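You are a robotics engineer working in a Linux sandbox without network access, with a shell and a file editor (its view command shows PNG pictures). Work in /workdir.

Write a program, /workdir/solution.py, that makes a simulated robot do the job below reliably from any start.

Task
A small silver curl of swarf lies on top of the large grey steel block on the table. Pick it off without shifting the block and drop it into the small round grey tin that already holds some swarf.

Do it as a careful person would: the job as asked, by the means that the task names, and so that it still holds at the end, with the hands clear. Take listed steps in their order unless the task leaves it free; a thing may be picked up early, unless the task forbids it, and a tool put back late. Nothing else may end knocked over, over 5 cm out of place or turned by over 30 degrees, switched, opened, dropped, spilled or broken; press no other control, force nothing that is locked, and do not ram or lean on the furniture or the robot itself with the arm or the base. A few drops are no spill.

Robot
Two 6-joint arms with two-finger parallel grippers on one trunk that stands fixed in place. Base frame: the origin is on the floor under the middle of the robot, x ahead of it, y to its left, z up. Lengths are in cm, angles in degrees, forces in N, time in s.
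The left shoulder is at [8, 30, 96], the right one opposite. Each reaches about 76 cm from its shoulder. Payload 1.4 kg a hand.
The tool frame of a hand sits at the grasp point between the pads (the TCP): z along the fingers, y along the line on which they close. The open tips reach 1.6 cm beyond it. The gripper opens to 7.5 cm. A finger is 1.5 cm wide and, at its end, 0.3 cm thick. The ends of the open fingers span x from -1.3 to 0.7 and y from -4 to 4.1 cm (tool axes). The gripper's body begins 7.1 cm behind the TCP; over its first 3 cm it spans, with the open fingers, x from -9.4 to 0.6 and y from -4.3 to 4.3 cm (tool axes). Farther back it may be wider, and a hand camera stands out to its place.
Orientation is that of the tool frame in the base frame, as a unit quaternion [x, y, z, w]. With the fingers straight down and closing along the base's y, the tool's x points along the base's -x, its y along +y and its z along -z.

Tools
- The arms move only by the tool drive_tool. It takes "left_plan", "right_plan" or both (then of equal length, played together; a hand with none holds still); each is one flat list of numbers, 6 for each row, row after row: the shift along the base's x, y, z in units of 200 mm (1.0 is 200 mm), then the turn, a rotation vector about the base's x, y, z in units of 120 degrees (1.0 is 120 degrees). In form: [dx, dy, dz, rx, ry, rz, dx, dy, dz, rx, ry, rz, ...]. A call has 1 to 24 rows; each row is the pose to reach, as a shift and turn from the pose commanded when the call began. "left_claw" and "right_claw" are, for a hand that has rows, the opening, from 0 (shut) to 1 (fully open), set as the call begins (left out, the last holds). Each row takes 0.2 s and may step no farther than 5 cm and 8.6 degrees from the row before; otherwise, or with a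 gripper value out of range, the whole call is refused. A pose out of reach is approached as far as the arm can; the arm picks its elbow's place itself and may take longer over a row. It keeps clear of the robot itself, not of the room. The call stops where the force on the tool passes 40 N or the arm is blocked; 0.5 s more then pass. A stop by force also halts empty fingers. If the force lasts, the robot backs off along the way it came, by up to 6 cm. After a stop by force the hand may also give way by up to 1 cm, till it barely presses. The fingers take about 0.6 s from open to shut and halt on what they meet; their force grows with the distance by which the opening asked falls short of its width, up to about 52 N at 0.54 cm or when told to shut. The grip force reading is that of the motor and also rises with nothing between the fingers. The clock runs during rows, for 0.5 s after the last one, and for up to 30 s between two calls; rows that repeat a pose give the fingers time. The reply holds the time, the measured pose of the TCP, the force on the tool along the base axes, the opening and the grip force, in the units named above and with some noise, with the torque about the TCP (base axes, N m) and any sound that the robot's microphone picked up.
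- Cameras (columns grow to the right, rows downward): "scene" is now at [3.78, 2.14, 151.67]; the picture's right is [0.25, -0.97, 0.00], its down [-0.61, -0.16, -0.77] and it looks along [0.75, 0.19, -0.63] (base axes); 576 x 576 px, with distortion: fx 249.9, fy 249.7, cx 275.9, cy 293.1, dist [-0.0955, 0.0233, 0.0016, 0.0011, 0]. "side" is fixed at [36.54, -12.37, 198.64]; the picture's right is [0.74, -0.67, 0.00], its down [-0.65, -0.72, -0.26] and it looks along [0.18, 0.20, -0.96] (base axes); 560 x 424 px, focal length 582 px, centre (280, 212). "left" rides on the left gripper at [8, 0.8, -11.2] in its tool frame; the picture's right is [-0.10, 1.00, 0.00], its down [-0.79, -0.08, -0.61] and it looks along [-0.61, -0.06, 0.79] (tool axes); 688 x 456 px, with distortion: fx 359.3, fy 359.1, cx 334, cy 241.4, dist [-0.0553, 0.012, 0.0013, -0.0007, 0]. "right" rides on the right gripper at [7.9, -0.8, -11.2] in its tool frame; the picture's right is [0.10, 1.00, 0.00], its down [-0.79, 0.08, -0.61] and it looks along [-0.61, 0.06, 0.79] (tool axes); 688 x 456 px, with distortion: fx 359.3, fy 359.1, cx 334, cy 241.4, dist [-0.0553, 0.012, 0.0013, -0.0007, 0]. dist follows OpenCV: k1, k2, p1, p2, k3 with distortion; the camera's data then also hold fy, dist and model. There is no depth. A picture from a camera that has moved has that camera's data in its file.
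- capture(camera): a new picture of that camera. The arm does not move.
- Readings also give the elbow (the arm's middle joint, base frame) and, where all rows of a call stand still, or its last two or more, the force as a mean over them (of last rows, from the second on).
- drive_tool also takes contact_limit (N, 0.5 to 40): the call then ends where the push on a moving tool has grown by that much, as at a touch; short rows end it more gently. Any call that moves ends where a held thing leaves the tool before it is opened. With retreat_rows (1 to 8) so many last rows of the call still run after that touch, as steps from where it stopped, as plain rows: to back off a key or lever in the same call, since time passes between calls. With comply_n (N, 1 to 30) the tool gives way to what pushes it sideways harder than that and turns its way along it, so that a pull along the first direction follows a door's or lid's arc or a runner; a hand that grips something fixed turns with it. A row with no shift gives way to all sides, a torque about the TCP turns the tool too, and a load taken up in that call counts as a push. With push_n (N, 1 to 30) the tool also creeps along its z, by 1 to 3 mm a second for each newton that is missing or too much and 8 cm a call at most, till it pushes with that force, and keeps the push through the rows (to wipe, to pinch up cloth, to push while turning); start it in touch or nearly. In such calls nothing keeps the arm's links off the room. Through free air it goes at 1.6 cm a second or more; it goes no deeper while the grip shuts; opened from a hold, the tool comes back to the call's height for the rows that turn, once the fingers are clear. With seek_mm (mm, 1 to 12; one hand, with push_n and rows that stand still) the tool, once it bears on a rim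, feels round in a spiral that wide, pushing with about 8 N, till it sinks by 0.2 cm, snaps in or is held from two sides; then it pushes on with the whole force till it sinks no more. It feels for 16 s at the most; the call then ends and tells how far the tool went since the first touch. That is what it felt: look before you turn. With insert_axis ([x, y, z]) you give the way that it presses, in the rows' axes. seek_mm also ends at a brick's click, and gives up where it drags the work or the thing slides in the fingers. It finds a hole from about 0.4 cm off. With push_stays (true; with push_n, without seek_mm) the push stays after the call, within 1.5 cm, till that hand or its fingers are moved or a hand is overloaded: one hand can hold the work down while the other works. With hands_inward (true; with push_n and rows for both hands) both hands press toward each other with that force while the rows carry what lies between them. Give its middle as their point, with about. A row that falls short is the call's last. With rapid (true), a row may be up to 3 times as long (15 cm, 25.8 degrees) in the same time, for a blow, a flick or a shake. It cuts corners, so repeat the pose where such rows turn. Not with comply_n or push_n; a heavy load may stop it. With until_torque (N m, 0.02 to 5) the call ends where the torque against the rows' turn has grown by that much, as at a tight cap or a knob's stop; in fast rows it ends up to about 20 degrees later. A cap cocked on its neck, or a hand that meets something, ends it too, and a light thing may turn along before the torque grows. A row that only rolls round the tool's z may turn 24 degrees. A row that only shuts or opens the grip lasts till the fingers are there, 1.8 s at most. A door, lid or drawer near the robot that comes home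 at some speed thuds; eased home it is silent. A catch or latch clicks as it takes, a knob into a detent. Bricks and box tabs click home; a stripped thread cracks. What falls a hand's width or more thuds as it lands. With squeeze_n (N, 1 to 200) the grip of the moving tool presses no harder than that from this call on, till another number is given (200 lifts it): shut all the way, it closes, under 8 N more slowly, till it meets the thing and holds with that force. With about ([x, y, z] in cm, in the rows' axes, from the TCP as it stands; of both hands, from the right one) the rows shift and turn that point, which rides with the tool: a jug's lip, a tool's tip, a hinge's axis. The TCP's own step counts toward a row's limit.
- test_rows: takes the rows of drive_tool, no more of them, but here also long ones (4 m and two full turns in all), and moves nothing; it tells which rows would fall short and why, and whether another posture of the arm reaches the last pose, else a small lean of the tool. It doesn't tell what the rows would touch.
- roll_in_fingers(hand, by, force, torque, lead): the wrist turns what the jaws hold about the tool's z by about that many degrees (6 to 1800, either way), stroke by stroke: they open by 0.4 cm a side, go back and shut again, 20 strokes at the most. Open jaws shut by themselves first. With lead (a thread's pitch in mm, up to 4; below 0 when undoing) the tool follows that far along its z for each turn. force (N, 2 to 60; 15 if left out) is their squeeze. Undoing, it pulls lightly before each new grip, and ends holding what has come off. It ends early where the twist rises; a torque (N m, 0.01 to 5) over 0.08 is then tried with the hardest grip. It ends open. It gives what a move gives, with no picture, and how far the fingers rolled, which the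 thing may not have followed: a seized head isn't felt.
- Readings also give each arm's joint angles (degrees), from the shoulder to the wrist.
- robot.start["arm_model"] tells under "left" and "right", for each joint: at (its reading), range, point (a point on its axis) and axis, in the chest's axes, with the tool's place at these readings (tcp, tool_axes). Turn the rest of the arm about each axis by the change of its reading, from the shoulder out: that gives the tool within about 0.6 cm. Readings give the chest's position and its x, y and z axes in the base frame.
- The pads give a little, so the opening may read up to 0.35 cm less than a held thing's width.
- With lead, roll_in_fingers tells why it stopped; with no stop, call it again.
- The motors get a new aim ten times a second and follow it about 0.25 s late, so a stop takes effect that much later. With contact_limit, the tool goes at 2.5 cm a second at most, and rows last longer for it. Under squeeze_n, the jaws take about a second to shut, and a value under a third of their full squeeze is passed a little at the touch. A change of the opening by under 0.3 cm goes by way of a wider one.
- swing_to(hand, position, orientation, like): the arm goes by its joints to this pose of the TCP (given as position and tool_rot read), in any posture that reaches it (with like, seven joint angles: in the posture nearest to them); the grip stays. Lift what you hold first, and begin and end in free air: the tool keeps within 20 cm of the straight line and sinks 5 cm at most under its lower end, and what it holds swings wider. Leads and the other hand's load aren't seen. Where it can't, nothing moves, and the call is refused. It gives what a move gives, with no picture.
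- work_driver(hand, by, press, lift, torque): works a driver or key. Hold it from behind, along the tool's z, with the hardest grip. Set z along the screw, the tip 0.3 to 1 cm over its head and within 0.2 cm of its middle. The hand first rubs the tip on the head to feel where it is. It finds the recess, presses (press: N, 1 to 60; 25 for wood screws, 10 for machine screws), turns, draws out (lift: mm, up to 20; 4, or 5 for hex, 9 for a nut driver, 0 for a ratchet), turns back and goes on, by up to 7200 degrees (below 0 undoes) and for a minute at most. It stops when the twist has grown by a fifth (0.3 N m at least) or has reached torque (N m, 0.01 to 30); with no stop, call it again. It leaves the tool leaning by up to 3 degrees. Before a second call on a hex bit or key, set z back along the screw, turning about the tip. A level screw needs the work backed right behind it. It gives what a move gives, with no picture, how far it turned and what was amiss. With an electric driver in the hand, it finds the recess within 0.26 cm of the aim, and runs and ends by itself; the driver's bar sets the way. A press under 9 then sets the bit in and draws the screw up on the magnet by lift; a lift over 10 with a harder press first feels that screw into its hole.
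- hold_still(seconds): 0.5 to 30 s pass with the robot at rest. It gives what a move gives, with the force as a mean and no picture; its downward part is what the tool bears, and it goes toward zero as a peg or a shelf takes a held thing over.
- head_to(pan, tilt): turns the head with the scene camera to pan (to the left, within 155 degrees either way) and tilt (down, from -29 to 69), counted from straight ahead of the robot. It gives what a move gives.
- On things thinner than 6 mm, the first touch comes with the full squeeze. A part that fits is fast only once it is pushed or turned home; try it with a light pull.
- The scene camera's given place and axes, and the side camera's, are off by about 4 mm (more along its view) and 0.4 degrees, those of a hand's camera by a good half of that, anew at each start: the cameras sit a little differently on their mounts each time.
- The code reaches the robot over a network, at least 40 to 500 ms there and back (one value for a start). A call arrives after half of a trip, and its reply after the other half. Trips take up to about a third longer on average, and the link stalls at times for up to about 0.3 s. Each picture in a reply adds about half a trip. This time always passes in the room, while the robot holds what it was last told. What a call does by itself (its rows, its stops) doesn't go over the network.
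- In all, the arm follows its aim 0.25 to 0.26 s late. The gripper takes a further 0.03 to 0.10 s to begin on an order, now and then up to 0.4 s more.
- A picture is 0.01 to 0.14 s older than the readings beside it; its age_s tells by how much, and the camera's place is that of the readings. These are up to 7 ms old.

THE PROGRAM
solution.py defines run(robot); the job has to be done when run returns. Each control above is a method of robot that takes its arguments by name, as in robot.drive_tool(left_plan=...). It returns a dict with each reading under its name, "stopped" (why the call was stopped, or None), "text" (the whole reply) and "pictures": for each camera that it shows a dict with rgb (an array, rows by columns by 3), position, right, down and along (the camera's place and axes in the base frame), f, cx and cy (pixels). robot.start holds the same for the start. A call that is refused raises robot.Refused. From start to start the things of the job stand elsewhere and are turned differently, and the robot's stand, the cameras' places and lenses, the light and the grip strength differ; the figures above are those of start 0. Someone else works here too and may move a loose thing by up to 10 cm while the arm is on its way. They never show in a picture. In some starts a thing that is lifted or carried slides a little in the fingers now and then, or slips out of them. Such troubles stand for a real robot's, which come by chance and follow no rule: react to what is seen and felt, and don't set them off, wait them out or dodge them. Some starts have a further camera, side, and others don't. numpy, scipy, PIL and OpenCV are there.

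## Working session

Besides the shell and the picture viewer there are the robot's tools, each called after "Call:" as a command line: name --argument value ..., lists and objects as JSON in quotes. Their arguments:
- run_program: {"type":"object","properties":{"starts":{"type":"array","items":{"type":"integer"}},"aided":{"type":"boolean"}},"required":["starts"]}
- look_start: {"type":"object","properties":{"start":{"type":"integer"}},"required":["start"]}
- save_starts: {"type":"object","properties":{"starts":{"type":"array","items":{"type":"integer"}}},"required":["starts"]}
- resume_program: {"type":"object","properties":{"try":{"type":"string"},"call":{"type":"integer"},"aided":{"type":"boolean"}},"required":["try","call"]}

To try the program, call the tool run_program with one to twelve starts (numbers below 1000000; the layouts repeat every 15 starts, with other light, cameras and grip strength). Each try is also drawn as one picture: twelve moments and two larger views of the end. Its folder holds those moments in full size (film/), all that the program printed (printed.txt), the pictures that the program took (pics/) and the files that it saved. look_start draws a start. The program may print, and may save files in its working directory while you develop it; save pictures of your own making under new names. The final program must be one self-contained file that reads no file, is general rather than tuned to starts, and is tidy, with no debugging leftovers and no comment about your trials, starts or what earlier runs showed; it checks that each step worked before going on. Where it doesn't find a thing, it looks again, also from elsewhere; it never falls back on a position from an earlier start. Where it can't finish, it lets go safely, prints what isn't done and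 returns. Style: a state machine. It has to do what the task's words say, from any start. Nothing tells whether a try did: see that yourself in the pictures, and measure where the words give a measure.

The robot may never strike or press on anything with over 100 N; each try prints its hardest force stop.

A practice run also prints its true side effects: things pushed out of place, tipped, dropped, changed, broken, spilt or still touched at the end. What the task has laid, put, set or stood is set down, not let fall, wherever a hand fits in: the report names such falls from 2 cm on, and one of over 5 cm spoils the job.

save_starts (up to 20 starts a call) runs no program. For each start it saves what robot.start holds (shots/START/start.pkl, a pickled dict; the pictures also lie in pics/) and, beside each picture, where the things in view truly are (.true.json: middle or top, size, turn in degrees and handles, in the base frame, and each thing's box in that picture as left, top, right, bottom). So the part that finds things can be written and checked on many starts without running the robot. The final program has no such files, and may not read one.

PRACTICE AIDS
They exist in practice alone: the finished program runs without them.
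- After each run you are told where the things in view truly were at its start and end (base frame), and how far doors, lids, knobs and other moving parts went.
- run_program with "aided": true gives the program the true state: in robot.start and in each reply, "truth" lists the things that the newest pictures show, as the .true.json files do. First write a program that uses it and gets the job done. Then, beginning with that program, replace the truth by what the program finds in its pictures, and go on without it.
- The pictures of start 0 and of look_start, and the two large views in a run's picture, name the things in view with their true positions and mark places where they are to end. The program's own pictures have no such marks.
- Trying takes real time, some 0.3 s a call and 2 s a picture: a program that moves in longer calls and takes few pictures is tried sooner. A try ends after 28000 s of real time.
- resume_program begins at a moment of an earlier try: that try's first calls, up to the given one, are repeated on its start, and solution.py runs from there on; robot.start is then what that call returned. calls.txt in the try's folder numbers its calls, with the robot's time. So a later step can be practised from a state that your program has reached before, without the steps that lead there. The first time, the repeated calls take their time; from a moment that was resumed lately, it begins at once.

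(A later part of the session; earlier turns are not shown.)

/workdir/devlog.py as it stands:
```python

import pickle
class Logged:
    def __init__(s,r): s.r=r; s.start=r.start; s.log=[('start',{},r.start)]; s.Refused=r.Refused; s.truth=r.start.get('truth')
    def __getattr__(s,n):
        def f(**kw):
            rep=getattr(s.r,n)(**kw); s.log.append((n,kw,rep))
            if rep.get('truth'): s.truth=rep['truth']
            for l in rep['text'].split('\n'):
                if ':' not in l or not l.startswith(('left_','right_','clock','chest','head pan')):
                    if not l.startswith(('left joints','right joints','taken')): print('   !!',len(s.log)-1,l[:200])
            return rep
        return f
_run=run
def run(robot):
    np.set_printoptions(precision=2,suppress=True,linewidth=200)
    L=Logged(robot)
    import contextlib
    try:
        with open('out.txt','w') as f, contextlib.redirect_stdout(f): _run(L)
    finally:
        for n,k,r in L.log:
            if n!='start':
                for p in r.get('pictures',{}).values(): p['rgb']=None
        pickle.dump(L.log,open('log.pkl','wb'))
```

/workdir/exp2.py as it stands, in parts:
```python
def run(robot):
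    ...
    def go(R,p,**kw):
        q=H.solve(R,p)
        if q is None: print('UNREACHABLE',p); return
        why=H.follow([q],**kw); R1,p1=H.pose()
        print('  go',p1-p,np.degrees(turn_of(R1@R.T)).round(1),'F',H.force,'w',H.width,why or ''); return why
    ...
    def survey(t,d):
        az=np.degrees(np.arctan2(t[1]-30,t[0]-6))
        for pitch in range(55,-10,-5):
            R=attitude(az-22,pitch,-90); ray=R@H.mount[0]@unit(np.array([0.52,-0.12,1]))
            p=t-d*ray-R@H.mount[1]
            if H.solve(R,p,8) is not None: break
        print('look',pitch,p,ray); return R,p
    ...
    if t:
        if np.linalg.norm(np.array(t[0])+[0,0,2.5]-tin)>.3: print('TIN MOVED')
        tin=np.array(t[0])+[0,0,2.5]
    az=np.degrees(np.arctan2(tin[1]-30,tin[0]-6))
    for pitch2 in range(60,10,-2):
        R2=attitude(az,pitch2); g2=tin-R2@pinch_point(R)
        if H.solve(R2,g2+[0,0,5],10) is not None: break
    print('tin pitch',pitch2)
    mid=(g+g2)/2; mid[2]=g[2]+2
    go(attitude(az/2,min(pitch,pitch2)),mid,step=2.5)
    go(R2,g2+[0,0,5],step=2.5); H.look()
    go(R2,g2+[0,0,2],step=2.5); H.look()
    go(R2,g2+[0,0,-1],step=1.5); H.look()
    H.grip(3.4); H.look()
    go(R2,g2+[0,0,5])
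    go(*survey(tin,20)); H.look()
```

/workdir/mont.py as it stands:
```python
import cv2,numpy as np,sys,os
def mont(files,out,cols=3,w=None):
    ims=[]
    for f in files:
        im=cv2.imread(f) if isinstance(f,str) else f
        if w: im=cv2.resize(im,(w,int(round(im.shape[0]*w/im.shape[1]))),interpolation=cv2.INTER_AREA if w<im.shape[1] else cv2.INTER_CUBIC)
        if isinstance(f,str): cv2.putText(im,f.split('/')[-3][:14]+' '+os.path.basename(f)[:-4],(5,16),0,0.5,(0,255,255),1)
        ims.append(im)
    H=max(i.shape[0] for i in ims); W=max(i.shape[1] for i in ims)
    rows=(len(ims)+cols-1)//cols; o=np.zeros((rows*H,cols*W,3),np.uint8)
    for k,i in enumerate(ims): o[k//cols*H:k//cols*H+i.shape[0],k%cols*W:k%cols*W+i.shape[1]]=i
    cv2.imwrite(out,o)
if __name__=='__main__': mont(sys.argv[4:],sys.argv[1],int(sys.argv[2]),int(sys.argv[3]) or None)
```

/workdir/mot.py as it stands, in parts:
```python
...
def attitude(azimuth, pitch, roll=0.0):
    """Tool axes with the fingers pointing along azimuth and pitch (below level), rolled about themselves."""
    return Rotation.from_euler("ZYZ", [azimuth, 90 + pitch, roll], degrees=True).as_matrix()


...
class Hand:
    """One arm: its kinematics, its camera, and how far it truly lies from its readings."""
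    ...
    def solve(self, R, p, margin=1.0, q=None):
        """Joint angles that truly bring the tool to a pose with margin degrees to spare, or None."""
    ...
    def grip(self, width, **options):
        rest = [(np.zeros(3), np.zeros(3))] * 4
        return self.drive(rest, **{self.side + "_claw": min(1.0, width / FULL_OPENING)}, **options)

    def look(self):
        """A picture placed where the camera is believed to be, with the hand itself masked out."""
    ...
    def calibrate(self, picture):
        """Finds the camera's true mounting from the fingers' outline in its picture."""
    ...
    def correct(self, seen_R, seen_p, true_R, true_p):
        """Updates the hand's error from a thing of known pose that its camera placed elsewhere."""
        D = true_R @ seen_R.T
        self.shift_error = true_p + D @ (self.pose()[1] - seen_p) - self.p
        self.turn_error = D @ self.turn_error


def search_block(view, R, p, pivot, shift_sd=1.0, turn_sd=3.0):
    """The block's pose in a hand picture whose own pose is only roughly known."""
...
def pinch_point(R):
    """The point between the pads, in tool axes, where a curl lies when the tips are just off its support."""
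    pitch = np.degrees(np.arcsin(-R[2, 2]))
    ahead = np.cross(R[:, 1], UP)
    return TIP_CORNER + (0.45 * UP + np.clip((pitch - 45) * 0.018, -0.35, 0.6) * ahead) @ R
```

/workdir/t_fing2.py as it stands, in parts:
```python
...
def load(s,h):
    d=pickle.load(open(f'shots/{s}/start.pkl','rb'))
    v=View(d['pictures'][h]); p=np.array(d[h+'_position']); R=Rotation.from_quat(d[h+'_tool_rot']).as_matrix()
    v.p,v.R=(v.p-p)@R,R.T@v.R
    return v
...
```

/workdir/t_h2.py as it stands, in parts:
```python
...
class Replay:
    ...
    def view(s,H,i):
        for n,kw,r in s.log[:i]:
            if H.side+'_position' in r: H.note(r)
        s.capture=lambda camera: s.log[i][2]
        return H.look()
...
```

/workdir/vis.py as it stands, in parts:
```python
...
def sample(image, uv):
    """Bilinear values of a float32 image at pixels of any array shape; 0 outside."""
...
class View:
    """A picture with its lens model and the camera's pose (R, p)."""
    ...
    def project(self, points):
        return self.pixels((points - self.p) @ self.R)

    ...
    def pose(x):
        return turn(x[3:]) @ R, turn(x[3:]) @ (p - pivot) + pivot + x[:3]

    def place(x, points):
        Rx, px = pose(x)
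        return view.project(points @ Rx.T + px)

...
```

Call:
run_program --starts '[0,1,2,3,4,6,8,9,10,11,12,13]' --aided true

```text
start 0: the program ran to its end; ended at 44 s after 34 calls; force stops 0; side effects: none; picture: runs/007_start0/film.png
truly, at the start (base frame, cm): swarf curl middle [64.5, 9.0, 107.1], turned -90.0 degrees; swarf tin middle [56.4, -4.9, 92.5], turned -163.0 degrees; swarf curl middle [56.7, -6.9, 90.9], turned -153.0 degrees; swarf curl middle [56.6, -5.6, 90.9], turned -159.0 degrees; swarf curl middle [55.9, -4.4, 90.9], turned -166.0 degrees; swarf curl middle [55.8, -3.0, 90.9], turned -172.0 degrees; paint brush middle [68.0, -41.0, 90.8], turned -82.0 degrees; large grey steel block middle [66.2, 15.0, 98.3], turned -90.0 degrees
truly, at the end (base frame, cm): swarf curl middle [55.6, -4.0, 92.0], turned -129.0 degrees; swarf tin middle [56.4, -4.9, 92.5], turned -163.0 degrees; swarf curl middle [56.7, -6.9, 90.9], turned -153.0 degrees; swarf curl middle [56.6, -5.6, 90.9], turned -159.0 degrees; swarf curl middle [55.9, -4.5, 90.9], turned -168.0 degrees; swarf curl middle [55.8, -3.0, 90.9], turned -172.0 degrees; red T-handle vice wrench middle [76.1, -10.1, 91.2], turned -85.0 degrees; large grey steel block middle [66.2, 15.0, 98.3], turned -90.0 degrees; paint brush middle [68.0, -41.0, 90.8], turned -82.0 degrees; aluminium blank middle [86.0, -34.0, 92.0], turned -86.0 degrees; red plate lock lever middle [98.1, 2.4, 92.3], turned to 0.0 degrees (shut 0.0, open 60.0)
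truly, parts that move: front vice jaw slides from -12 (shut) to 22 (open) mm: 0.4 at the start, 0.4 to 0.4 on the way, 0.4 at the end; red plate lock lever turns from 0 (shut) to 60 (open) degrees: 0 at the start, 0 to 0 on the way, 0 at the end; brass vice spindle turns from -3960 (shut) to 2160 (open) degrees: -65 at the start, -65 to -65 on the way, -65 at the end

start 1: the program ran to its end; ended at 46 s after 30 calls; force stops 0; side effects: none; picture: runs/007_start1/film.png
truly, at the start (base frame, cm): swarf curl middle [54.4, 14.0, 107.1], turned -90.0 degrees; swarf tin middle [50.5, -8.0, 92.5], turned 20.0 degrees; swarf curl middle [51.2, -9.9, 90.9], turned 11.0 degrees; large grey steel block middle [56.1, 20.0, 98.3], turned -90.0 degrees; swarf curl middle [51.0, -8.5, 90.9], turned 17.0 degrees; swarf curl middle [50.3, -7.3, 90.9], turned 23.0 degrees; swarf curl middle [50.1, -6.0, 90.9], turned 29.0 degrees; red T-handle vice wrench middle [66.0, -5.1, 91.2], turned -85.0 degrees; paint brush middle [73.0, -36.0, 90.8], turned -82.0 degrees
truly, at the end (base frame, cm): swarf curl middle [49.5, -6.7, 92.0], turned -143.0 degrees; swarf tin middle [50.5, -8.0, 92.5], turned 20.0 degrees; swarf curl middle [51.2, -9.9, 90.9], turned 11.0 degrees; swarf curl middle [51.0, -8.5, 90.9], turned 17.0 degrees; swarf curl middle [50.2, -7.3, 90.9], turned 23.0 degrees; swarf curl middle [50.1, -6.0, 90.9], turned 29.0 degrees; red T-handle vice wrench middle [66.0, -5.1, 91.2], turned -85.0 degrees; large grey steel block middle [56.1, 20.0, 98.3], turned -90.0 degrees; paint brush middle [73.0, -36.0, 90.8], turned -82.0 degrees

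start 2: the program ran to its end; ended at 43 s after 31 calls; force stops 0; side effects: none; picture: runs/007_start2/film.png
truly, at the start (base frame, cm): swarf tin middle [49.5, -15.5, 92.5], turned 178.0 degrees; paint brush middle [68.0, -41.0, 90.8], turned -82.0 degrees; large grey steel block middle [69.2, 15.0, 98.3], turned -90.0 degrees
truly, at the end (base frame, cm): swarf curl middle [49.1, -14.1, 92.0], turned -140.0 degrees; swarf tin middle [49.5, -15.5, 92.5], turned 178.0 degrees; swarf curl middle [49.1, -17.5, 90.9], turned -173.0 degrees; swarf curl middle [49.5, -16.2, 90.9], turned -179.0 degrees; swarf curl middle [49.2, -15.0, 90.9], turned 175.0 degrees; swarf curl middle [49.6, -13.5, 90.9], turned 169.0 degrees; red T-handle vice wrench middle [79.1, -10.1, 91.2], turned -85.0 degrees; paint brush middle [68.0, -41.0, 90.8], turned -82.0 degrees; large grey steel block middle [69.2, 15.0, 98.3], turned -90.0 degrees; aluminium blank middle [86.0, -34.0, 92.0], turned -86.0 degrees
truly, parts that move: front vice jaw slides from -12 (shut) to 22 (open) mm: 0.4 at the start, 0.4 to 0.4 on the way, 0.4 at the end; red plate lock lever turns from 0 (shut) to 60 (open) degrees: 0 at the start, 0 to 0 on the way, 0 at the end; brass vice spindle turns from -3960 (shut) to 2160 (open) degrees: -65 at the start, -65 to -65 on the way, -65 at the end; back vice jaw slides from -12 (shut) to 22 (open) mm: 0.4 at the start, 0.4 to 0.4 on the way, 0.4 at the end

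start 3: the program ran to its end; ended at 46 s after 33 calls; force stops 0; side effects: none; picture: runs/007_start3/film.png
truly, at the start (base frame, cm): swarf curl middle [66.4, 9.0, 107.1], turned -90.0 degrees; swarf tin middle [52.1, -10.8, 92.5], turned 137.0 degrees; paint brush middle [68.0, -41.0, 90.8], turned -82.0 degrees; large grey steel block middle [68.1, 15.0, 98.3], turned -90.0 degrees
truly, at the end (base frame, cm): swarf curl middle [51.0, -8.2, 90.9], turned -159.0 degrees; swarf tin middle [52.1, -10.8, 92.5], turned 137.0 degrees; swarf curl middle [50.5, -12.1, 90.9], turned 146.0 degrees; swarf curl middle [51.6, -11.3, 90.9], turned 140.0 degrees; swarf curl middle [52.3, -10.2, 90.9], turned 134.0 degrees; swarf curl middle [53.6, -9.5, 90.9], turned 126.0 degrees; red T-handle vice wrench middle [78.0, -10.1, 91.2], turned -85.0 degrees; large grey steel block middle [68.1, 15.0, 98.3], turned -90.0 degrees; paint brush middle [68.0, -41.0, 90.8], turned -82.0 degrees; aluminium blank middle [86.0, -34.0, 92.0], turned -86.0 degrees
truly, parts that move: front vice jaw slides from -12 (shut) to 22 (open) mm: 0.4 at the start, 0.4 to 0.4 on the way, 0.4 at the end; red plate lock lever turns from 0 (shut) to 60 (open) degrees: 0 at the start, 0 to 0 on the way, 0 at the end; brass vice spindle turns from -3960 (shut) to 2160 (open) degrees: -65 at the start, -65 to -65 on the way, -65 at the end; back vice jaw slides from -12 (shut) to 22 (open) mm: 0.4 at the start, 0.4 to 0.4 on the way, 0.4 at the end

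start 4: the program ran to its end; ended at 44 s after 31 calls; force stops 0; side effects: none; picture: runs/007_start4/film.png
truly, at the start (base frame, cm): swarf curl middle [58.3, 3.7, 107.1], turned -90.0 degrees; swarf tin middle [52.6, -21.4, 92.5], turned -133.0 degrees; swarf curl middle [51.1, -20.0, 90.9], turned -142.0 degrees; swarf curl middle [51.9, -21.2, 90.9], turned -136.0 degrees; swarf curl middle [53.1, -21.9, 90.9], turned -130.0 degrees; swarf curl middle [53.9, -23.0, 90.9], turned -124.0 degrees; large grey steel block middle [60.0, 9.7, 98.3], turned -90.0 degrees; red T-handle vice wrench middle [69.9, -15.4, 91.2], turned -85.0 degrees; paint brush middle [68.0, -41.0, 90.8], turned -82.0 degrees
truly, at the end (base frame, cm): swarf curl middle [53.1, -21.1, 92.0], turned -133.0 degrees; swarf tin middle [52.6, -21.3, 92.5], turned -134.0 degrees; swarf curl middle [51.2, -19.9, 90.9], turned -143.0 degrees; swarf curl middle [51.9, -21.0, 90.9], turned -137.0 degrees; swarf curl middle [53.1, -21.8, 90.9], turned -131.0 degrees; swarf curl middle [53.9, -22.9, 90.9], turned -125.0 degrees; red T-handle vice wrench middle [69.9, -15.4, 91.2], turned -85.0 degrees; paint brush middle [68.0, -41.0, 90.8], turned -82.0 degrees; large grey steel block middle [60.0, 9.7, 98.3], turned -90.0 degrees; aluminium blank middle [86.0, -34.0, 92.0], turned -86.0 degrees; aluminium blank middle [85.0, -46.0, 92.0], turned -96.0 degrees
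truly, parts that move: red plate lock lever turns from 0 (shut) to 60 (open) degrees: 0 at the start, 0 to 0 on the way, 0 at the end

start 6: the program ran to its end; ended at 45 s after 33 calls; force stops 0; side effects: none; picture: runs/007_start6/film.png
truly, at the start (base frame, cm): swarf curl middle [63.3, 16.1, 107.1], turned -90.0 degrees; swarf tin middle [46.3, 9.5, 92.5], turned 111.0 degrees; swarf curl middle [44.3, 9.0, 90.9], turned 120.0 degrees; swarf curl middle [45.6, 9.2, 90.9], turned 114.0 degrees; swarf curl middle [46.8, 10.0, 90.9], turned 108.0 degrees; swarf curl middle [48.2, 10.2, 90.9], turned 102.0 degrees; large grey steel block middle [65.0, 22.1, 98.3], turned -90.0 degrees
truly, at the end (base frame, cm): swarf curl middle [46.9, 12.0, 90.9], turned 11.0 degrees; swarf tin middle [46.3, 9.5, 92.5], turned 111.0 degrees; swarf curl middle [45.6, 9.2, 90.9], turned 114.0 degrees; swarf curl middle [46.8, 9.9, 90.9], turned 107.0 degrees; swarf curl middle [48.2, 10.2, 90.9], turned 102.0 degrees; swarf curl middle [44.3, 9.0, 90.9], turned 120.0 degrees; large grey steel block middle [65.0, 22.1, 98.3], turned -90.0 degrees; red T-handle vice wrench middle [74.9, -3.0, 91.2], turned -85.0 degrees
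truly, parts that move: front vice jaw slides from -12 (shut) to 22 (open) mm: 0.4 at the start, 0.4 to 0.4 on the way, 0.4 at the end

start 8: the program ran to its end; ended at 42 s after 31 calls; force stops 0; side effects: none; picture: runs/007_start8/film.png
truly, at the start (base frame, cm): swarf curl middle [49.2, 9.0, 107.1], turned -90.0 degrees; swarf tin middle [42.3, -9.3, 92.5], turned -54.0 degrees; swarf curl middle [40.7, -10.5, 90.9], turned -63.0 degrees; swarf curl middle [42.0, -9.9, 90.9], turned -57.0 degrees; swarf curl middle [42.9, -8.9, 90.9], turned -51.0 degrees; swarf curl middle [44.1, -8.3, 90.9], turned -45.0 degrees; large grey steel block middle [50.9, 15.0, 98.3], turned -90.0 degrees; red T-handle vice wrench middle [60.8, -10.1, 91.2], turned -85.0 degrees; paint brush middle [68.0, -41.0, 90.8], turned -82.0 degrees
truly, at the end (base frame, cm): swarf curl middle [41.4, -7.7, 90.9], turned -118.0 degrees; swarf tin middle [42.3, -9.3, 92.5], turned -54.0 degrees; swarf curl middle [40.7, -10.5, 90.9], turned -63.0 degrees; swarf curl middle [42.0, -9.9, 90.9], turned -57.0 degrees; swarf curl middle [42.9, -8.9, 90.9], turned -51.0 degrees; swarf curl middle [44.1, -8.3, 90.9], turned -45.0 degrees; red T-handle vice wrench middle [60.8, -10.1, 91.2], turned -85.0 degrees; large grey steel block middle [50.9, 15.0, 98.3], turned -90.0 degrees; paint brush middle [68.0, -41.0, 90.8], turned -82.0 degrees

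start 9: the program ran to its end; ended at 45 s after 33 calls; force stops 0; side effects: none; picture: runs/007_start9/film.png
truly, at the start (base frame, cm): swarf curl middle [53.3, 3.5, 107.1], turned -90.0 degrees; swarf tin middle [44.1, -25.0, 92.5], turned -50.0 degrees; large grey steel block middle [55.0, 9.5, 98.3], turned -90.0 degrees; paint brush middle [63.0, -36.0, 90.8], turned -82.0 degrees
truly, at the end (base frame, cm): swarf curl middle [44.8, -25.0, 92.0], turned -115.0 degrees; swarf tin middle [43.8, -25.0, 92.5], turned -48.0 degrees; swarf curl middle [42.4, -26.4, 90.9], turned -57.0 degrees; swarf curl middle [43.6, -25.7, 90.9], turned -51.0 degrees; swarf curl middle [44.4, -24.6, 90.9], turned -45.0 degrees; swarf curl middle [45.6, -23.9, 90.9], turned -38.0 degrees; red T-handle vice wrench middle [64.9, -15.6, 91.2], turned -85.0 degrees; paint brush middle [63.0, -36.0, 90.8], turned -82.0 degrees; large grey steel block middle [55.0, 9.5, 98.3], turned -90.0 degrees; aluminium blank middle [81.0, -29.0, 92.0], turned -86.0 degrees; aluminium blank middle [80.0, -41.0, 92.0], turned -96.0 degrees
truly, parts that move: red plate lock lever turns from 0 (shut) to 60 (open) degrees: 0 at the start, 0 to 0 on the way, 0 at the end

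start 10: the program ran to its end; ended at 45 s after 33 calls; force stops 0; side effects: none; picture: runs/007_start10/film.png
truly, at the start (base frame, cm): swarf curl middle [64.6, 9.0, 107.1], turned -90.0 degrees; swarf tin middle [54.5, -14.3, 92.5], turned -153.0 degrees; swarf curl middle [55.2, -16.3, 90.9], turned -144.0 degrees; swarf curl middle [53.9, -13.9, 90.9], turned -156.0 degrees; paint brush middle [68.0, -41.0, 90.8], turned -82.0 degrees; large grey steel block middle [66.3, 15.0, 98.3], turned -90.0 degrees
truly, at the end (base frame, cm): swarf curl middle [53.1, -13.8, 92.0], turned -28.0 degrees; swarf tin middle [54.5, -14.3, 92.5], turned -153.0 degrees; swarf curl middle [55.2, -16.3, 90.9], turned -144.0 degrees; swarf curl middle [54.9, -15.0, 90.9], turned -148.0 degrees; swarf curl middle [53.9, -13.8, 90.9], turned -156.0 degrees; swarf curl middle [53.6, -12.5, 90.9], turned -162.0 degrees; red T-handle vice wrench middle [76.2, -10.1, 91.2], turned -85.0 degrees; paint brush middle [68.0, -41.0, 90.8], turned -82.0 degrees; large grey steel block middle [66.3, 15.0, 98.3], turned -90.0 degrees; aluminium blank middle [86.0, -34.0, 92.0], turned -86.0 degrees; aluminium blank middle [85.0, -46.0, 92.0], turned -96.0 degrees
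truly, parts that move: front vice jaw slides from -12 (shut) to 22 (open) mm: 0.4 at the start, 0.4 to 0.4 on the way, 0.4 at the end; red plate lock lever turns from 0 (shut) to 60 (open) degrees: 0 at the start, 0 to 0 on the way, 0 at the end; brass vice spindle turns from -3960 (shut) to 2160 (open) degrees: -65 at the start, -65 to -65 on the way, -65 at the end

start 11: the program ran to its end; ended at 47 s after 31 calls; force stops 0; side effects: none; picture: runs/007_start11/film.png
truly, at the start (base frame, cm): swarf tin middle [54.4, -13.7, 92.5], turned 124.0 degrees; large grey steel block middle [64.3, 20.0, 98.3], turned -90.0 degrees; paint brush middle [63.0, -36.0, 90.8], turned -82.0 degrees
truly, at the end (base frame, cm): swarf curl middle [54.2, -13.5, 92.0], turned -144.0 degrees; swarf tin middle [54.4, -13.7, 92.5], turned 124.0 degrees; swarf curl middle [52.5, -14.6, 90.9], turned 133.0 degrees; swarf curl middle [53.8, -14.1, 90.9], turned 127.0 degrees; swarf curl middle [54.8, -13.1, 90.9], turned 121.0 degrees; swarf curl middle [56.1, -12.6, 90.9], turned 115.0 degrees; red T-handle vice wrench middle [74.2, -5.1, 91.2], turned -85.0 degrees; paint brush middle [63.0, -36.0, 90.8], turned -82.0 degrees; aluminium blank middle [81.0, -29.0, 92.0], turned -86.0 degrees; large grey steel block middle [64.3, 20.0, 98.3], turned -90.0 degrees; aluminium blank middle [80.0, -41.0, 92.0], turned -96.0 degrees
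truly, parts that move: front vice jaw slides from -12 (shut) to 22 (open) mm: 0.4 at the start, 0.4 to 0.4 on the way, 0.4 at the end; red plate lock lever turns from 0 (shut) to 60 (open) degrees: 0 at the start, 0 to 0 on the way, 0 at the end; back vice jaw slides from -12 (shut) to 22 (open) mm: 0.4 at the start, 0.4 to 0.4 on the way, 0.4 at the end

start 12: the program ran to its end; ended at 40 s after 31 calls; force stops 0; side effects: none; picture: runs/007_start12/film.png
truly, at the start (base frame, cm): swarf curl middle [51.1, 14.0, 107.1], turned -90.0 degrees; swarf tin middle [43.4, -8.7, 92.5], turned -13.0 degrees; swarf curl middle [42.9, -10.6, 90.9], turned -22.0 degrees; swarf curl middle [43.5, -9.4, 90.9], turned -16.0 degrees; swarf curl middle [43.6, -8.0, 90.9], turned -10.0 degrees; large grey steel block middle [52.8, 20.0, 98.3], turned -90.0 degrees; swarf curl middle [44.2, -6.8, 90.9], turned -4.0 degrees; paint brush middle [68.0, -36.0, 90.8], turned -82.0 degrees; red T-handle vice wrench middle [62.7, -5.1, 91.2], turned -85.0 degrees
truly, at the end (base frame, cm): swarf curl middle [42.1, -7.1, 90.9], turned -101.0 degrees; swarf tin middle [43.4, -8.7, 92.5], turned -13.0 degrees; swarf curl middle [42.9, -10.6, 90.9], turned -22.0 degrees; swarf curl middle [43.5, -9.4, 90.9], turned -16.0 degrees; swarf curl middle [43.7, -8.1, 90.9], turned -11.0 degrees; swarf curl middle [44.2, -6.8, 90.9], turned -4.0 degrees; red T-handle vice wrench middle [62.7, -5.1, 91.2], turned -85.0 degrees; paint brush middle [68.0, -36.0, 90.8], turned -82.0 degrees; large grey steel block middle [52.8, 20.0, 98.3], turned -90.0 degrees

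start 13: the program ran to its end; ended at 42 s after 31 calls; force stops 0; side effects: none; picture: runs/007_start13/film.png
truly, at the start (base frame, cm): swarf curl middle [67.8, 9.0, 107.1], turned -90.0 degrees; swarf tin middle [45.6, -5.5, 92.5], turned -116.0 degrees; swarf curl middle [44.9, -5.5, 90.9], turned -119.0 degrees; paint brush middle [68.0, -41.0, 90.8], turned -82.0 degrees; large grey steel block middle [69.5, 15.0, 98.3], turned -90.0 degrees
truly, at the end (base frame, cm): swarf curl middle [46.7, -3.6, 91.5], turned -109.0 degrees; swarf tin middle [45.6, -5.5, 92.5], turned -116.0 degrees; swarf curl middle [47.3, -6.7, 90.9], turned -107.0 degrees; swarf curl middle [46.2, -5.8, 90.9], turned -113.0 degrees; swarf curl middle [44.9, -5.5, 90.9], turned -119.0 degrees; swarf curl middle [43.8, -4.6, 90.9], turned -125.0 degrees; red T-handle vice wrench middle [79.4, -10.1, 91.2], turned -85.0 degrees; large grey steel block middle [69.5, 15.0, 98.3], turned -90.0 degrees; paint brush middle [68.0, -41.0, 90.8], turned -82.0 degrees
truly, parts that move: front vice jaw slides from -12 (shut) to 22 (open) mm: 0.4 at the start, 0.4 to 0.4 on the way, 0.4 at the end; red plate lock lever turns from 0 (shut) to 60 (open) degrees: 0 at the start, 0 to 0 on the way, 0 at the end; brass vice spindle turns from -3960 (shut) to 2160 (open) degrees: -65 at the start, -65 to -65 on the way, -65 at the end; back vice jaw slides from -12 (shut) to 22 (open) mm: 0.4 at the start, 0.4 to 0.4 on the way, 0.4 at the end
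```

```bash
cd /workdir; for d in runs/007*; do echo $d $(grep -E "MOVED|UNREACH|!!|miss|grip|^pitch" $d/out.txt | cut -c1-150 | tr '\n' '|'); done
```

```text
runs/007_start0 pitch 28|UNREACHABLE [ 63.63 9. 110.55]| miss [ 0.33 -0.18 0.14]| miss [ 0.18 -0.01 0.13]| miss [0.13 0.12 0.11]|grip 2.33 14.5|
runs/007_start1 pitch 48| miss [0.11 0.16 0.09]|grip 2.31 13.2|UNREACHABLE [ 51.82 3.23 110.28]|
runs/007_start10 pitch 26| miss [ 0.26 -0.08 0.03]| miss [ 0.24 -0.01 0.03]|grip 2.33 14.9|
runs/007_start11 pitch 32| miss [ 0.21 -0.2 0.03]|grip 2.32 15.2|
runs/007_start12 pitch 50| miss [0.15 0.13 0.06]|grip 2.32 14.6|
runs/007_start13 pitch 24| miss [0.03 0.03 0.02]|grip 2.31 16.1|
runs/007_start2 pitch 24| miss [-0.14 -0.19 0.05]|grip 2.3 15.2|
runs/007_start3 pitch 28| miss [ 0.27 -0.24 0.03]| miss [ 0.04 -0.13 0.02]|grip 2.33 15.2|
runs/007_start4 pitch 32| miss [ 0.16 -0.06 0.02]|grip 2.32 14.5|
runs/007_start6 pitch 38| miss [ 0.29 -0.21 0.03]| miss [0.23 0.05 0.04]|grip 2.32 16.4|
runs/007_start8 pitch 48| miss [0.05 0.04 0.01]|grip 2.32 15.0|
runs/007_start9 pitch 36| miss [ 0.3 -0.1 0.05]| miss [0.17 0.09 0.06]|grip 2.32 14.5|
```

```bash
cd /workdir; cat > data.py <<'E'
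from t_h2 import *
import glob
def block_views(runs,which=(0,1)):
    for run in runs:
        rp=Replay(run); H=Hand(rp,'left'); H.calibrate(rp.start['pictures']['left'])
        pb=np.array([t for t in rp.start['truth'] if 'block' in t['name']][0]['centre'])+[0,0,8.3]
        idx=[i for i,(n,k,r) in enumerate(rp.log) if n=='capture' and k['camera']=='left']
        for k in range(max(which)+1):
            v=rp.view(H,idx[k]); f=search_block(v,np.eye(3),pb,H.pose()[1],*((1,3) if k==0 else (.6,1.2)))
            H.correct(f[0],f[1],np.eye(3),pb); H.place(v)
            if k in which: yield run,k,v,pb
if __name__=='__main__':
    D=list(block_views(sorted(glob.glob('runs/00[67]_*'))))
    pickle.dump([(r,k,v.__dict__,pb) for r,k,v,pb in D],open('blockviews.pkl','wb'))
    ims=[]
    for run,k,v,pb in D:
        if k==0:
            u=v.project(pb+[-1.7,-6,.55]); ims.append(cv2.resize(cv2.getRectSubPix(v.rgb[...,::-1].copy(),(100,100),tuple(u)),None,fx=2,fy=2,interpolation=cv2.INTER_CUBIC))
    for run,k,v,pb in D:
        if k==1:
            u=v.project(pb+[-1.7,-6,.55]); ims.append(cv2.resize(cv2.getRectSubPix(v.rgb[...,::-1].copy(),(100,100),tuple(u)),None,fx=2,fy=2,interpolation=cv2.INTER_CUBIC))
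    mont(ims,'view/a.png',7)
E
python3 data.py
```

```text
(no output)
```

View /workdir/view/a.png

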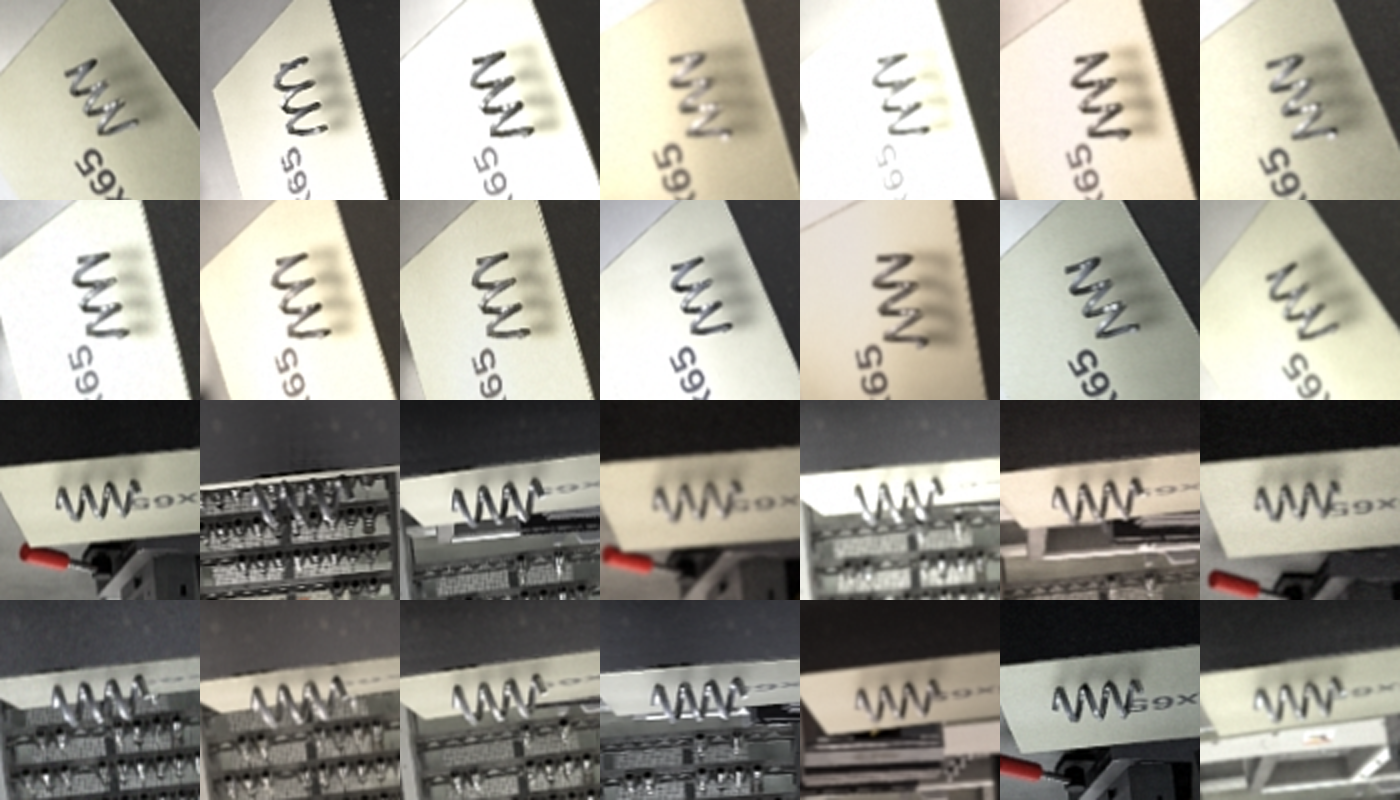

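```bash
cd /workdir; cat > t_helix.py <<'E'
from t_h2 import *
from scipy.optimize import minimize
D=[]
for r,k,d,pb in pickle.load(open('blockviews.pkl','rb')):
    v=View.__new__(View); v.__dict__=d
    if k==0 or r[-2:] in('t5','t8','t1','12'):
        g=v.rgb.mean(2).astype(np.uint8); bg=cv2.morphologyEx(g,cv2.MORPH_CLOSE,np.ones((9,9)))
        D.append((v,pb,cv2.GaussianBlur(np.clip((bg.astype(np.float32)-g)/(bg+10.),0,.4).astype(np.float32),(0,0),.8)))
def helix(c,r,L,n,ph,h):
    t=np.linspace(-.5,.5,100); a=h*2*np.pi*n*t+ph
    return c+np.c_[r*np.sin(a),L*t,r*np.cos(a)]
res=[]
for h in(1,-1):
  for ph in np.arange(0,6.28,.8):
    f=lambda x:-np.mean([sample(m,v.project(helix(pb+[-1.7,-6,.55]+x[:3],*x[3:],h))).mean() for v,pb,m in D])
    o=minimize(f,[0,0,0,.45,2.2,3.5,ph],method='Nelder-Mead',options=dict(maxfev=500,initial_simplex=np.array([0,0,0,.45,2.2,3.5,ph])+np.vstack([np.zeros(7),np.diag([.05,.05,.05,.03,.1,.1,.3])]))); res.append((o.fun,h,o.x))
for r in sorted(res,key=lambda r:r[0])[:8]: print(r)
E
python3 t_helix.py
python3 - <<'E'
s=open('exp2.py').read()
a=s.index("    mid=(g+g2)/2")
s=s[:a]+'''    rng=np.random.default_rng(int(abs(H.R[0,1])*1e5)+int(tin[0]*10))
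    spot=np.array([max(tin[0]+2,g[0]-rng.uniform(0,8)),pb[1]-8.9-rng.uniform(4,7),g[2]+1])
    if np.linalg.norm(spot[:2]-tin[:2])<7: spot[0]+=5
    go(attitude(-15,min(pitch,24)),spot+[0,0,1],step=2.5); H.grip(3.5)
    robot.hold_still(seconds=3)
    go(attitude(0,45),np.array([36,28,116.]))
    th=robot.capture(camera='side')['truth']+robot.capture(camera='scene')['truth']
    cs=[t for t in th if t['name']=='swarf curl' and np.linalg.norm(np.array(t['centre'][:2])-tin[:2])>4.5]
    print('DROPPED at',spot,[(t['centre'],t['yaw'],t['tilt']) for t in cs])
    if not cs: return
    c=np.array(cs[0]['centre']); az=np.degrees(np.arctan2(c[1]-30,c[0]-6))
    go(attitude(az,20),np.r_[(c[:2]-[6,30])*.8+[6,30],116])
    go(*survey(c+[0,-2,0],36)); H.look()
    go(*survey(c+[0,-2,0],26)); H.look()
    for pitch in range(80,10,-2):
        R=attitude(az,pitch); g=c-R@pinch_point(R)
        if H.solve(R,g+[0,0,7],10) is not None: break
    print('pitch',pitch)
    if c[1]>pb[1]-15: return
    go(R,g+[-2,1,7]); H.look()
    go(R,g+[0,0,3]); H.look()
'''
open('exp4.py','w').write(s)
E
cat vis.py mot.py exp4.py devlog.py > solution.py
```

```text
(np.float64(-0.315716028213501), 1, array([ 0.03, -0.14,  0.02,  0.39,  2.04,  2.93,  5.46]))
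(np.float64(-0.31547224521636963), 1, array([ 0.02, -0.01,  0.03,  0.39,  2.21,  3.18,  0.41]))
(np.float64(-0.31510844826698303), 1, array([ 0.02, -0.05,  0.03,  0.39,  2.29,  3.3 ,  0.02]))
(np.float64(-0.31506627798080444), 1, array([0.04, 0.  , 0.01, 0.4 , 2.17, 3.13, 0.53]))
(np.float64(-0.3150400221347809), 1, array([ 0.01, -0.07,  0.04,  0.4 ,  2.27,  3.28,  6.07]))
(np.float64(-0.3149039149284363), 1, array([ 0.01, -0.05,  0.04,  0.4 ,  2.32,  3.35,  6.29]))
(np.float64(-0.31425967812538147), 1, array([ 0.04, -0.05,  0.01,  0.4 ,  2.37,  3.42,  0.06]))
(np.float64(-0.3095358610153198), 1, array([ 0.11,  0.07, -0.06,  0.41,  2.09,  3.  ,  1.27]))
```

Call:
run_program --starts '[17,19,20,27,29,25]' --aided true

```text
start 17: the program ran to its end; ended at 49 s after 30 calls; force stops 0; side effects: none; picture: runs/008_start17/film.png
truly, at the start (base frame, cm): swarf curl middle [67.5, 9.0, 107.1], turned -90.0 degrees; swarf tin middle [49.5, -15.5, 92.5], turned 178.0 degrees; swarf curl middle [49.5, -16.2, 90.9], turned -179.0 degrees; swarf curl middle [49.2, -14.8, 90.9], turned 175.0 degrees; swarf curl middle [49.6, -13.5, 90.9], turned 169.0 degrees; paint brush middle [68.0, -41.0, 90.8], turned -82.0 degrees; large grey steel block middle [69.2, 15.0, 98.3], turned -90.0 degrees
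truly, at the end (base frame, cm): swarf curl middle [66.1, 1.8, 90.5], turned -103.0 degrees; swarf tin middle [49.5, -15.5, 92.5], turned 178.0 degrees; large grey steel block middle [69.2, 15.0, 98.3], turned -90.0 degrees; red T-handle vice wrench middle [79.1, -10.1, 91.2], turned -85.0 degrees; swarf curl middle [49.6, -13.5, 90.9], turned 169.0 degrees; swarf curl middle [49.2, -14.8, 90.9], turned 175.0 degrees; swarf curl middle [49.5, -16.2, 90.9], turned -179.0 degrees; red plate lock lever middle [98.1, 2.4, 92.3], turned to 0.0 degrees (shut 0.0, open 60.0); paint brush middle [68.0, -41.0, 90.8], turned -82.0 degrees; aluminium blank middle [86.0, -34.0, 92.0], turned -86.0 degrees; front vice jaw middle [101.0, 16.4, 99.6], slid to 0.04 (shut -1.2, open 2.2)
truly, parts that move: front vice jaw slides from -12 (shut) to 22 (open) mm: 0.4 at the start, 0.4 to 0.4 on the way, 0.4 at the end; red plate lock lever turns from 0 (shut) to 60 (open) degrees: 0 at the start, 0 to 0 on the way, 0 at the end; brass vice spindle turns from -3960 (shut) to 2160 (open) degrees: -65 at the start, -65 to -65 on the way, -65 at the end; back vice jaw slides from -12 (shut) to 22 (open) mm: 0.4 at the start, 0.4 to 0.4 on the way, 0.4 at the end

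start 19: the program ran to its end; ended at 58 s after 34 calls; force stops 0; side effects: none; picture: runs/008_start19/film.png
truly, at the start (base frame, cm): swarf curl middle [58.3, 3.7, 107.1], turned -90.0 degrees; swarf tin middle [52.6, -21.4, 92.5], turned -133.0 degrees; swarf curl middle [51.1, -20.0, 90.9], turned -142.0 degrees; swarf curl middle [51.9, -21.2, 90.9], turned -136.0 degrees; swarf curl middle [53.1, -21.9, 90.9], turned -130.0 degrees; swarf curl middle [53.9, -23.0, 90.9], turned -124.0 degrees; large grey steel block middle [60.0, 9.7, 98.3], turned -90.0 degrees; red T-handle vice wrench middle [69.9, -15.4, 91.2], turned -85.0 degrees; paint brush middle [68.0, -41.0, 90.8], turned -82.0 degrees
truly, at the end (base frame, cm): swarf curl middle [56.2, -6.5, 90.5], turned -69.0 degrees; swarf tin middle [52.6, -21.4, 92.5], turned -133.0 degrees; swarf curl middle [51.1, -20.0, 90.9], turned -142.0 degrees; red T-handle vice wrench middle [69.9, -15.4, 91.2], turned -85.0 degrees; swarf curl middle [51.9, -21.2, 90.9], turned -136.0 degrees; swarf curl middle [53.1, -21.9, 90.9], turned -130.0 degrees; large grey steel block middle [60.0, 9.7, 98.3], turned -90.0 degrees; swarf curl middle [53.9, -23.0, 90.9], turned -124.0 degrees; paint brush middle [68.0, -41.0, 90.8], turned -82.0 degrees; aluminium blank middle [86.0, -34.0, 92.0], turned -86.0 degrees; red plate lock lever middle [98.1, 2.4, 92.3], turned to 0.0 degrees (shut 0.0, open 60.0)
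truly, parts that move: red plate lock lever turns from 0 (shut) to 60 (open) degrees: 0 at the start, 0 to 0 on the way, 0 at the end

start 20: the program ran to its end; ended at 63 s after 34 calls; force stops 0; side effects: billet is still touched; picture: runs/008_start20/film.png
truly, at the start (base frame, cm): swarf curl middle [47.8, 4.0, 107.1], turned -90.0 degrees; swarf tin middle [42.1, -11.5, 92.5], turned 57.0 degrees; swarf curl middle [41.5, -11.1, 90.9], turned 60.0 degrees; swarf curl middle [43.8, -12.6, 90.9], turned 48.0 degrees; swarf curl middle [42.8, -11.6, 90.9], turned 54.0 degrees; swarf curl middle [40.5, -10.1, 90.9], turned 66.0 degrees; large grey steel block middle [49.5, 10.0, 98.3], turned -90.0 degrees; red T-handle vice wrench middle [59.4, -15.1, 91.2], turned -85.0 degrees; paint brush middle [68.0, -46.0, 90.8], turned -82.0 degrees; blue shop rag middle [72.2, 46.8, 90.1], its own corners [[60.6, 57.7, 90.1], [61.2, 35.9, 90.1], [83.2, 36.4, 90.1], [82.6, 58.2, 90.1]], 100% lying open
truly, at the end (base frame, cm): swarf curl middle [67.2, -9.4, 90.5], turned -110.0 degrees; swarf tin middle [42.1, -11.5, 92.5], turned 57.0 degrees; red T-handle vice wrench middle [59.4, -15.1, 91.2], turned -85.0 degrees; swarf curl middle [41.5, -11.1, 90.9], turned 60.0 degrees; swarf curl middle [43.8, -12.6, 90.9], turned 48.0 degrees; swarf curl middle [42.8, -11.6, 90.9], turned 54.0 degrees; swarf curl middle [40.5, -10.1, 90.9], turned 66.0 degrees; large grey steel block middle [49.5, 10.0, 98.3], turned -90.0 degrees; red plate lock lever middle [98.1, -2.6, 92.3], turned to 0.0 degrees (shut 0.0, open 60.0); aluminium blank middle [86.0, -39.0, 92.0], turned -86.0 degrees; front vice jaw middle [101.0, 11.4, 99.6], slid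 to 0.04 (shut -1.2, open 2.2); paint brush middle [68.0, -46.0, 90.8], turned -82.0 degrees; brass vice spindle middle [104.7, 10.1, 96.9], turned to -65.0 degrees (shut -3960.0, open 2160.0); steel centring vice middle [105.0, 10.0, 94.5], turned -109.0 degrees; back vice jaw middle [109.0, 8.6, 99.6], slid to 0.04 (shut -1.2, open 2.2)
truly, parts that move: red plate lock lever turns from 0 (shut) to 60 (open) degrees: 0 at the start, 0 to 0 on the way, 0 at the end; front vice jaw slides from -12 (shut) to 22 (open) mm: 0.4 at the start, 0.4 to 0.4 on the way, 0.4 at the end; brass vice spindle turns from -3960 (shut) to 2160 (open) degrees: -65 at the start, -65 to -65 on the way, -65 at the end; back vice jaw slides from -12 (shut) to 22 (open) mm: 0.4 at the start, 0.4 to 0.4 on the way, 0.4 at the end

start 27: the program ran to its end; ended at 50 s after 30 calls; force stops 0; side effects: billet is still touched; picture: runs/008_start27/film.png
truly, at the start (base frame, cm): swarf curl middle [51.1, 14.0, 107.1], turned -90.0 degrees; swarf tin middle [43.4, -8.7, 92.5], turned -13.0 degrees; swarf curl middle [42.9, -10.6, 90.9], turned -22.0 degrees; swarf curl middle [43.5, -9.4, 90.9], turned -16.0 degrees; swarf curl middle [43.6, -8.0, 90.9], turned -10.0 degrees; large grey steel block middle [52.8, 20.0, 98.3], turned -90.0 degrees; swarf curl middle [44.2, -6.8, 90.9], turned -4.0 degrees; red T-handle vice wrench middle [62.7, -5.1, 91.2], turned -85.0 degrees; paint brush middle [68.0, -36.0, 90.8], turned -82.0 degrees
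truly, at the end (base frame, cm): swarf curl middle [87.4, -5.6, 90.5], turned -3.0 degrees; swarf tin middle [43.4, -8.7, 92.5], turned -13.0 degrees; red T-handle vice wrench middle [62.7, -5.1, 91.2], turned -85.0 degrees; swarf curl middle [42.9, -10.6, 90.9], turned -22.0 degrees; swarf curl middle [43.5, -9.4, 90.9], turned -16.0 degrees; swarf curl middle [43.6, -8.0, 90.9], turned -10.0 degrees; swarf curl middle [44.2, -6.8, 90.9], turned -4.0 degrees; large grey steel block middle [52.8, 20.0, 98.3], turned -90.0 degrees; red plate lock lever middle [98.1, 7.4, 92.3], turned to 0.0 degrees (shut 0.0, open 60.0); aluminium blank middle [86.0, -29.0, 92.0], turned -86.0 degrees; paint brush middle [68.0, -36.0, 90.8], turned -82.0 degrees; front vice jaw middle [101.0, 21.4, 99.6], slid to 0.04 (shut -1.2, open 2.2); steel centring vice middle [105.0, 20.0, 94.5], turned -109.0 degrees
truly, parts that move: red plate lock lever turns from 0 (shut) to 60 (open) degrees: 0 at the start, 0 to 0 on the way, 0 at the end; front vice jaw slides from -12 (shut) to 22 (open) mm: 0.4 at the start, 0.4 to 0.4 on the way, 0.4 at the end; brass vice spindle turns from -3960 (shut) to 2160 (open) degrees: -65 at the start, -65 to -65 on the way, -65 at the end

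start 29: the program ran to its end; ended at 65 s after 34 calls; force stops 0; side effects: billet is still touched; picture: runs/008_start29/film.png
truly, at the start (base frame, cm): swarf curl middle [52.0, 9.0, 107.1], turned -90.0 degrees; swarf tin middle [43.5, -18.6, 92.5], turned 159.0 degrees; swarf curl middle [42.5, -20.4, 90.9], turned 168.0 degrees; swarf curl middle [43.3, -19.3, 90.9], turned 162.0 degrees; swarf curl middle [43.5, -17.9, 90.9], turned 156.0 degrees; swarf curl middle [44.2, -16.7, 90.9], turned 150.0 degrees; large grey steel block middle [53.7, 15.0, 98.3], turned -90.0 degrees; red T-handle vice wrench middle [63.6, -10.1, 91.2], turned -85.0 degrees; paint brush middle [68.0, -41.0, 90.8], turned -82.0 degrees
truly, at the end (base frame, cm): swarf curl middle [67.7, -3.8, 90.5], turned -150.0 degrees; swarf tin middle [43.5, -18.6, 92.5], turned 159.0 degrees; red T-handle vice wrench middle [63.6, -10.1, 91.2], turned -85.0 degrees; swarf curl middle [42.5, -20.4, 90.9], turned 168.0 degrees; swarf curl middle [43.3, -19.3, 90.9], turned 162.0 degrees; swarf curl middle [43.5, -17.9, 90.9], turned 156.0 degrees; swarf curl middle [44.2, -16.7, 90.9], turned 150.0 degrees; large grey steel block middle [53.7, 15.0, 98.3], turned -90.0 degrees; red plate lock lever middle [98.1, 2.4, 92.3], turned to 0.0 degrees (shut 0.0, open 60.0); aluminium blank middle [86.0, -34.0, 92.0], turned -86.0 degrees; paint brush middle [68.0, -41.0, 90.8], turned -82.0 degrees; front vice jaw middle [101.0, 16.4, 99.6], slid to 0.04 (shut -1.2, open 2.2); brass vice spindle middle [104.7, 15.1, 96.9], turned to -65.0 degrees (shut -3960.0, open 2160.0); steel centring vice middle [105.0, 15.0, 94.5], turned -109.0 degrees
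truly, parts that move: red plate lock lever turns from 0 (shut) to 60 (open) degrees: 0 at the start, 0 to 0 on the way, 0 at the end; front vice jaw slides from -12 (shut) to 22 (open) mm: 0.4 at the start, 0.4 to 0.4 on the way, 0.4 at the end; brass vice spindle turns from -3960 (shut) to 2160 (open) degrees: -65 at the start, -65 to -65 on the way, -65 at the end

start 25: the program ran to its end; ended at 56 s after 30 calls; force stops 0; side effects: none; picture: runs/008_start25/film.png
truly, at the start (base frame, cm): swarf curl middle [64.6, 9.0, 107.1], turned -90.0 degrees; swarf tin middle [54.5, -14.3, 92.5], turned -153.0 degrees; swarf curl middle [55.2, -16.3, 90.9], turned -144.0 degrees; swarf curl middle [53.9, -13.9, 90.9], turned -156.0 degrees; swarf curl middle [54.8, -14.9, 90.9], turned -150.0 degrees; swarf curl middle [53.6, -12.5, 90.9], turned -162.0 degrees; paint brush middle [68.0, -41.0, 90.8], turned -82.0 degrees; large grey steel block middle [66.3, 15.0, 98.3], turned -90.0 degrees
truly, at the end (base frame, cm): swarf curl middle [39.6, 7.2, 90.5], turned -74.0 degrees; swarf tin middle [54.5, -14.3, 92.5], turned -153.0 degrees; swarf curl middle [53.6, -12.5, 90.9], turned -162.0 degrees; swarf curl middle [53.9, -13.9, 90.9], turned -156.0 degrees; swarf curl middle [54.8, -14.9, 90.9], turned -150.0 degrees; swarf curl middle [55.2, -16.3, 90.9], turned -144.0 degrees; large grey steel block middle [66.3, 15.0, 98.3], turned -90.0 degrees; red T-handle vice wrench middle [76.2, -10.1, 91.2], turned -85.0 degrees; paint brush middle [68.0, -41.0, 90.8], turned -82.0 degrees
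truly, parts that move: front vice jaw slides from -12 (shut) to 22 (open) mm: 0.4 at the start, 0.4 to 0.4 on the way, 0.4 at the end; red plate lock lever turns from 0 (shut) to 60 (open) degrees: 0 at the start, 0 to 0 on the way, 0 at the end
```

```bash
cd /workdir; for d in runs/008*; do echo $d $(grep -E "MOVED|UNREACH|!!|DROP|^pitch" $d/out.txt | cut -c1-180 | tr '\n' '|'); done
```

```text
runs/008_start17 pitch 24| !! 21 heard: thud|DROPPED at [ 65.25 1.81 108.87] [([66.1, 1.8, 90.5], -103.0, 0), ([66.1, 1.8, 90.5], -103.0, 0)]|pitch 40|
runs/008_start19 pitch 32| !! 21 heard: thud|DROPPED at [ 54.6 -6.08 109.03] [([56.2, -6.5, 90.5], -69.0, 0), ([56.2, -6.5, 90.5], -69.0, 0)]|pitch 44|
runs/008_start20 pitch 46| !! 21 heard: thud|DROPPED at [ 44.1 -2.96 109.25] [([67.2, -9.4, 90.5], -110.0, 0), ([67.2, -9.4, 90.5], -110.0, 0)]|pitch 20| !! 31 the left wrist leant on something, up to 15 N| !! 31 stops so far: 1| !! 31 stopped in row 15 (left hand): the arm was blocked (hand on something outside); the commanded pose is now the measured one| !! 33 the left forearm leant on something, up to 13 N| !! 33 stops so far: 1|
runs/008_start25 pitch 24| !! 21 heard: thud, thud|DROPPED at [ 61.27 1.64 108.87] [([39.6, 7.2, 90.5], -74.0, 90), ([39.6, 7.2, 90.5], -74.0, 90)]|pitch 80|
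runs/008_start27 pitch 50| !! 21 heard: thud|DROPPED at [ 46.95 6.45 109.3 ] [([87.4, -5.6, 90.5], -3.0, 180), ([87.4, -5.6, 90.5], -3.0, 180)]|UNREACHABLE [ 71.12 1.52 116. ]| !! 26 the left forearm leant on something, up to 8 N|UNREACHABLE [ 77.07 -4.03 101.07]|pitch 12|UNREACHABLE [84.36 -4.15 97.93]|UNREACHABLE [86.36 -5.15 93.93]|
runs/008_start29 pitch 48| !! 21 heard: thud|DROPPED at [ 45.99 0.74 109.28] [([67.7, -3.8, 90.5], -150.0, 0), ([67.7, -3.8, 90.5], -150.0, 0)]| !! 29 the left wrist leant on something, up to 4 N|pitch 30| !! 31 the left wrist leant on something, up to 9 N| !! 33 the left forearm leant on something, up to 9 N|
```

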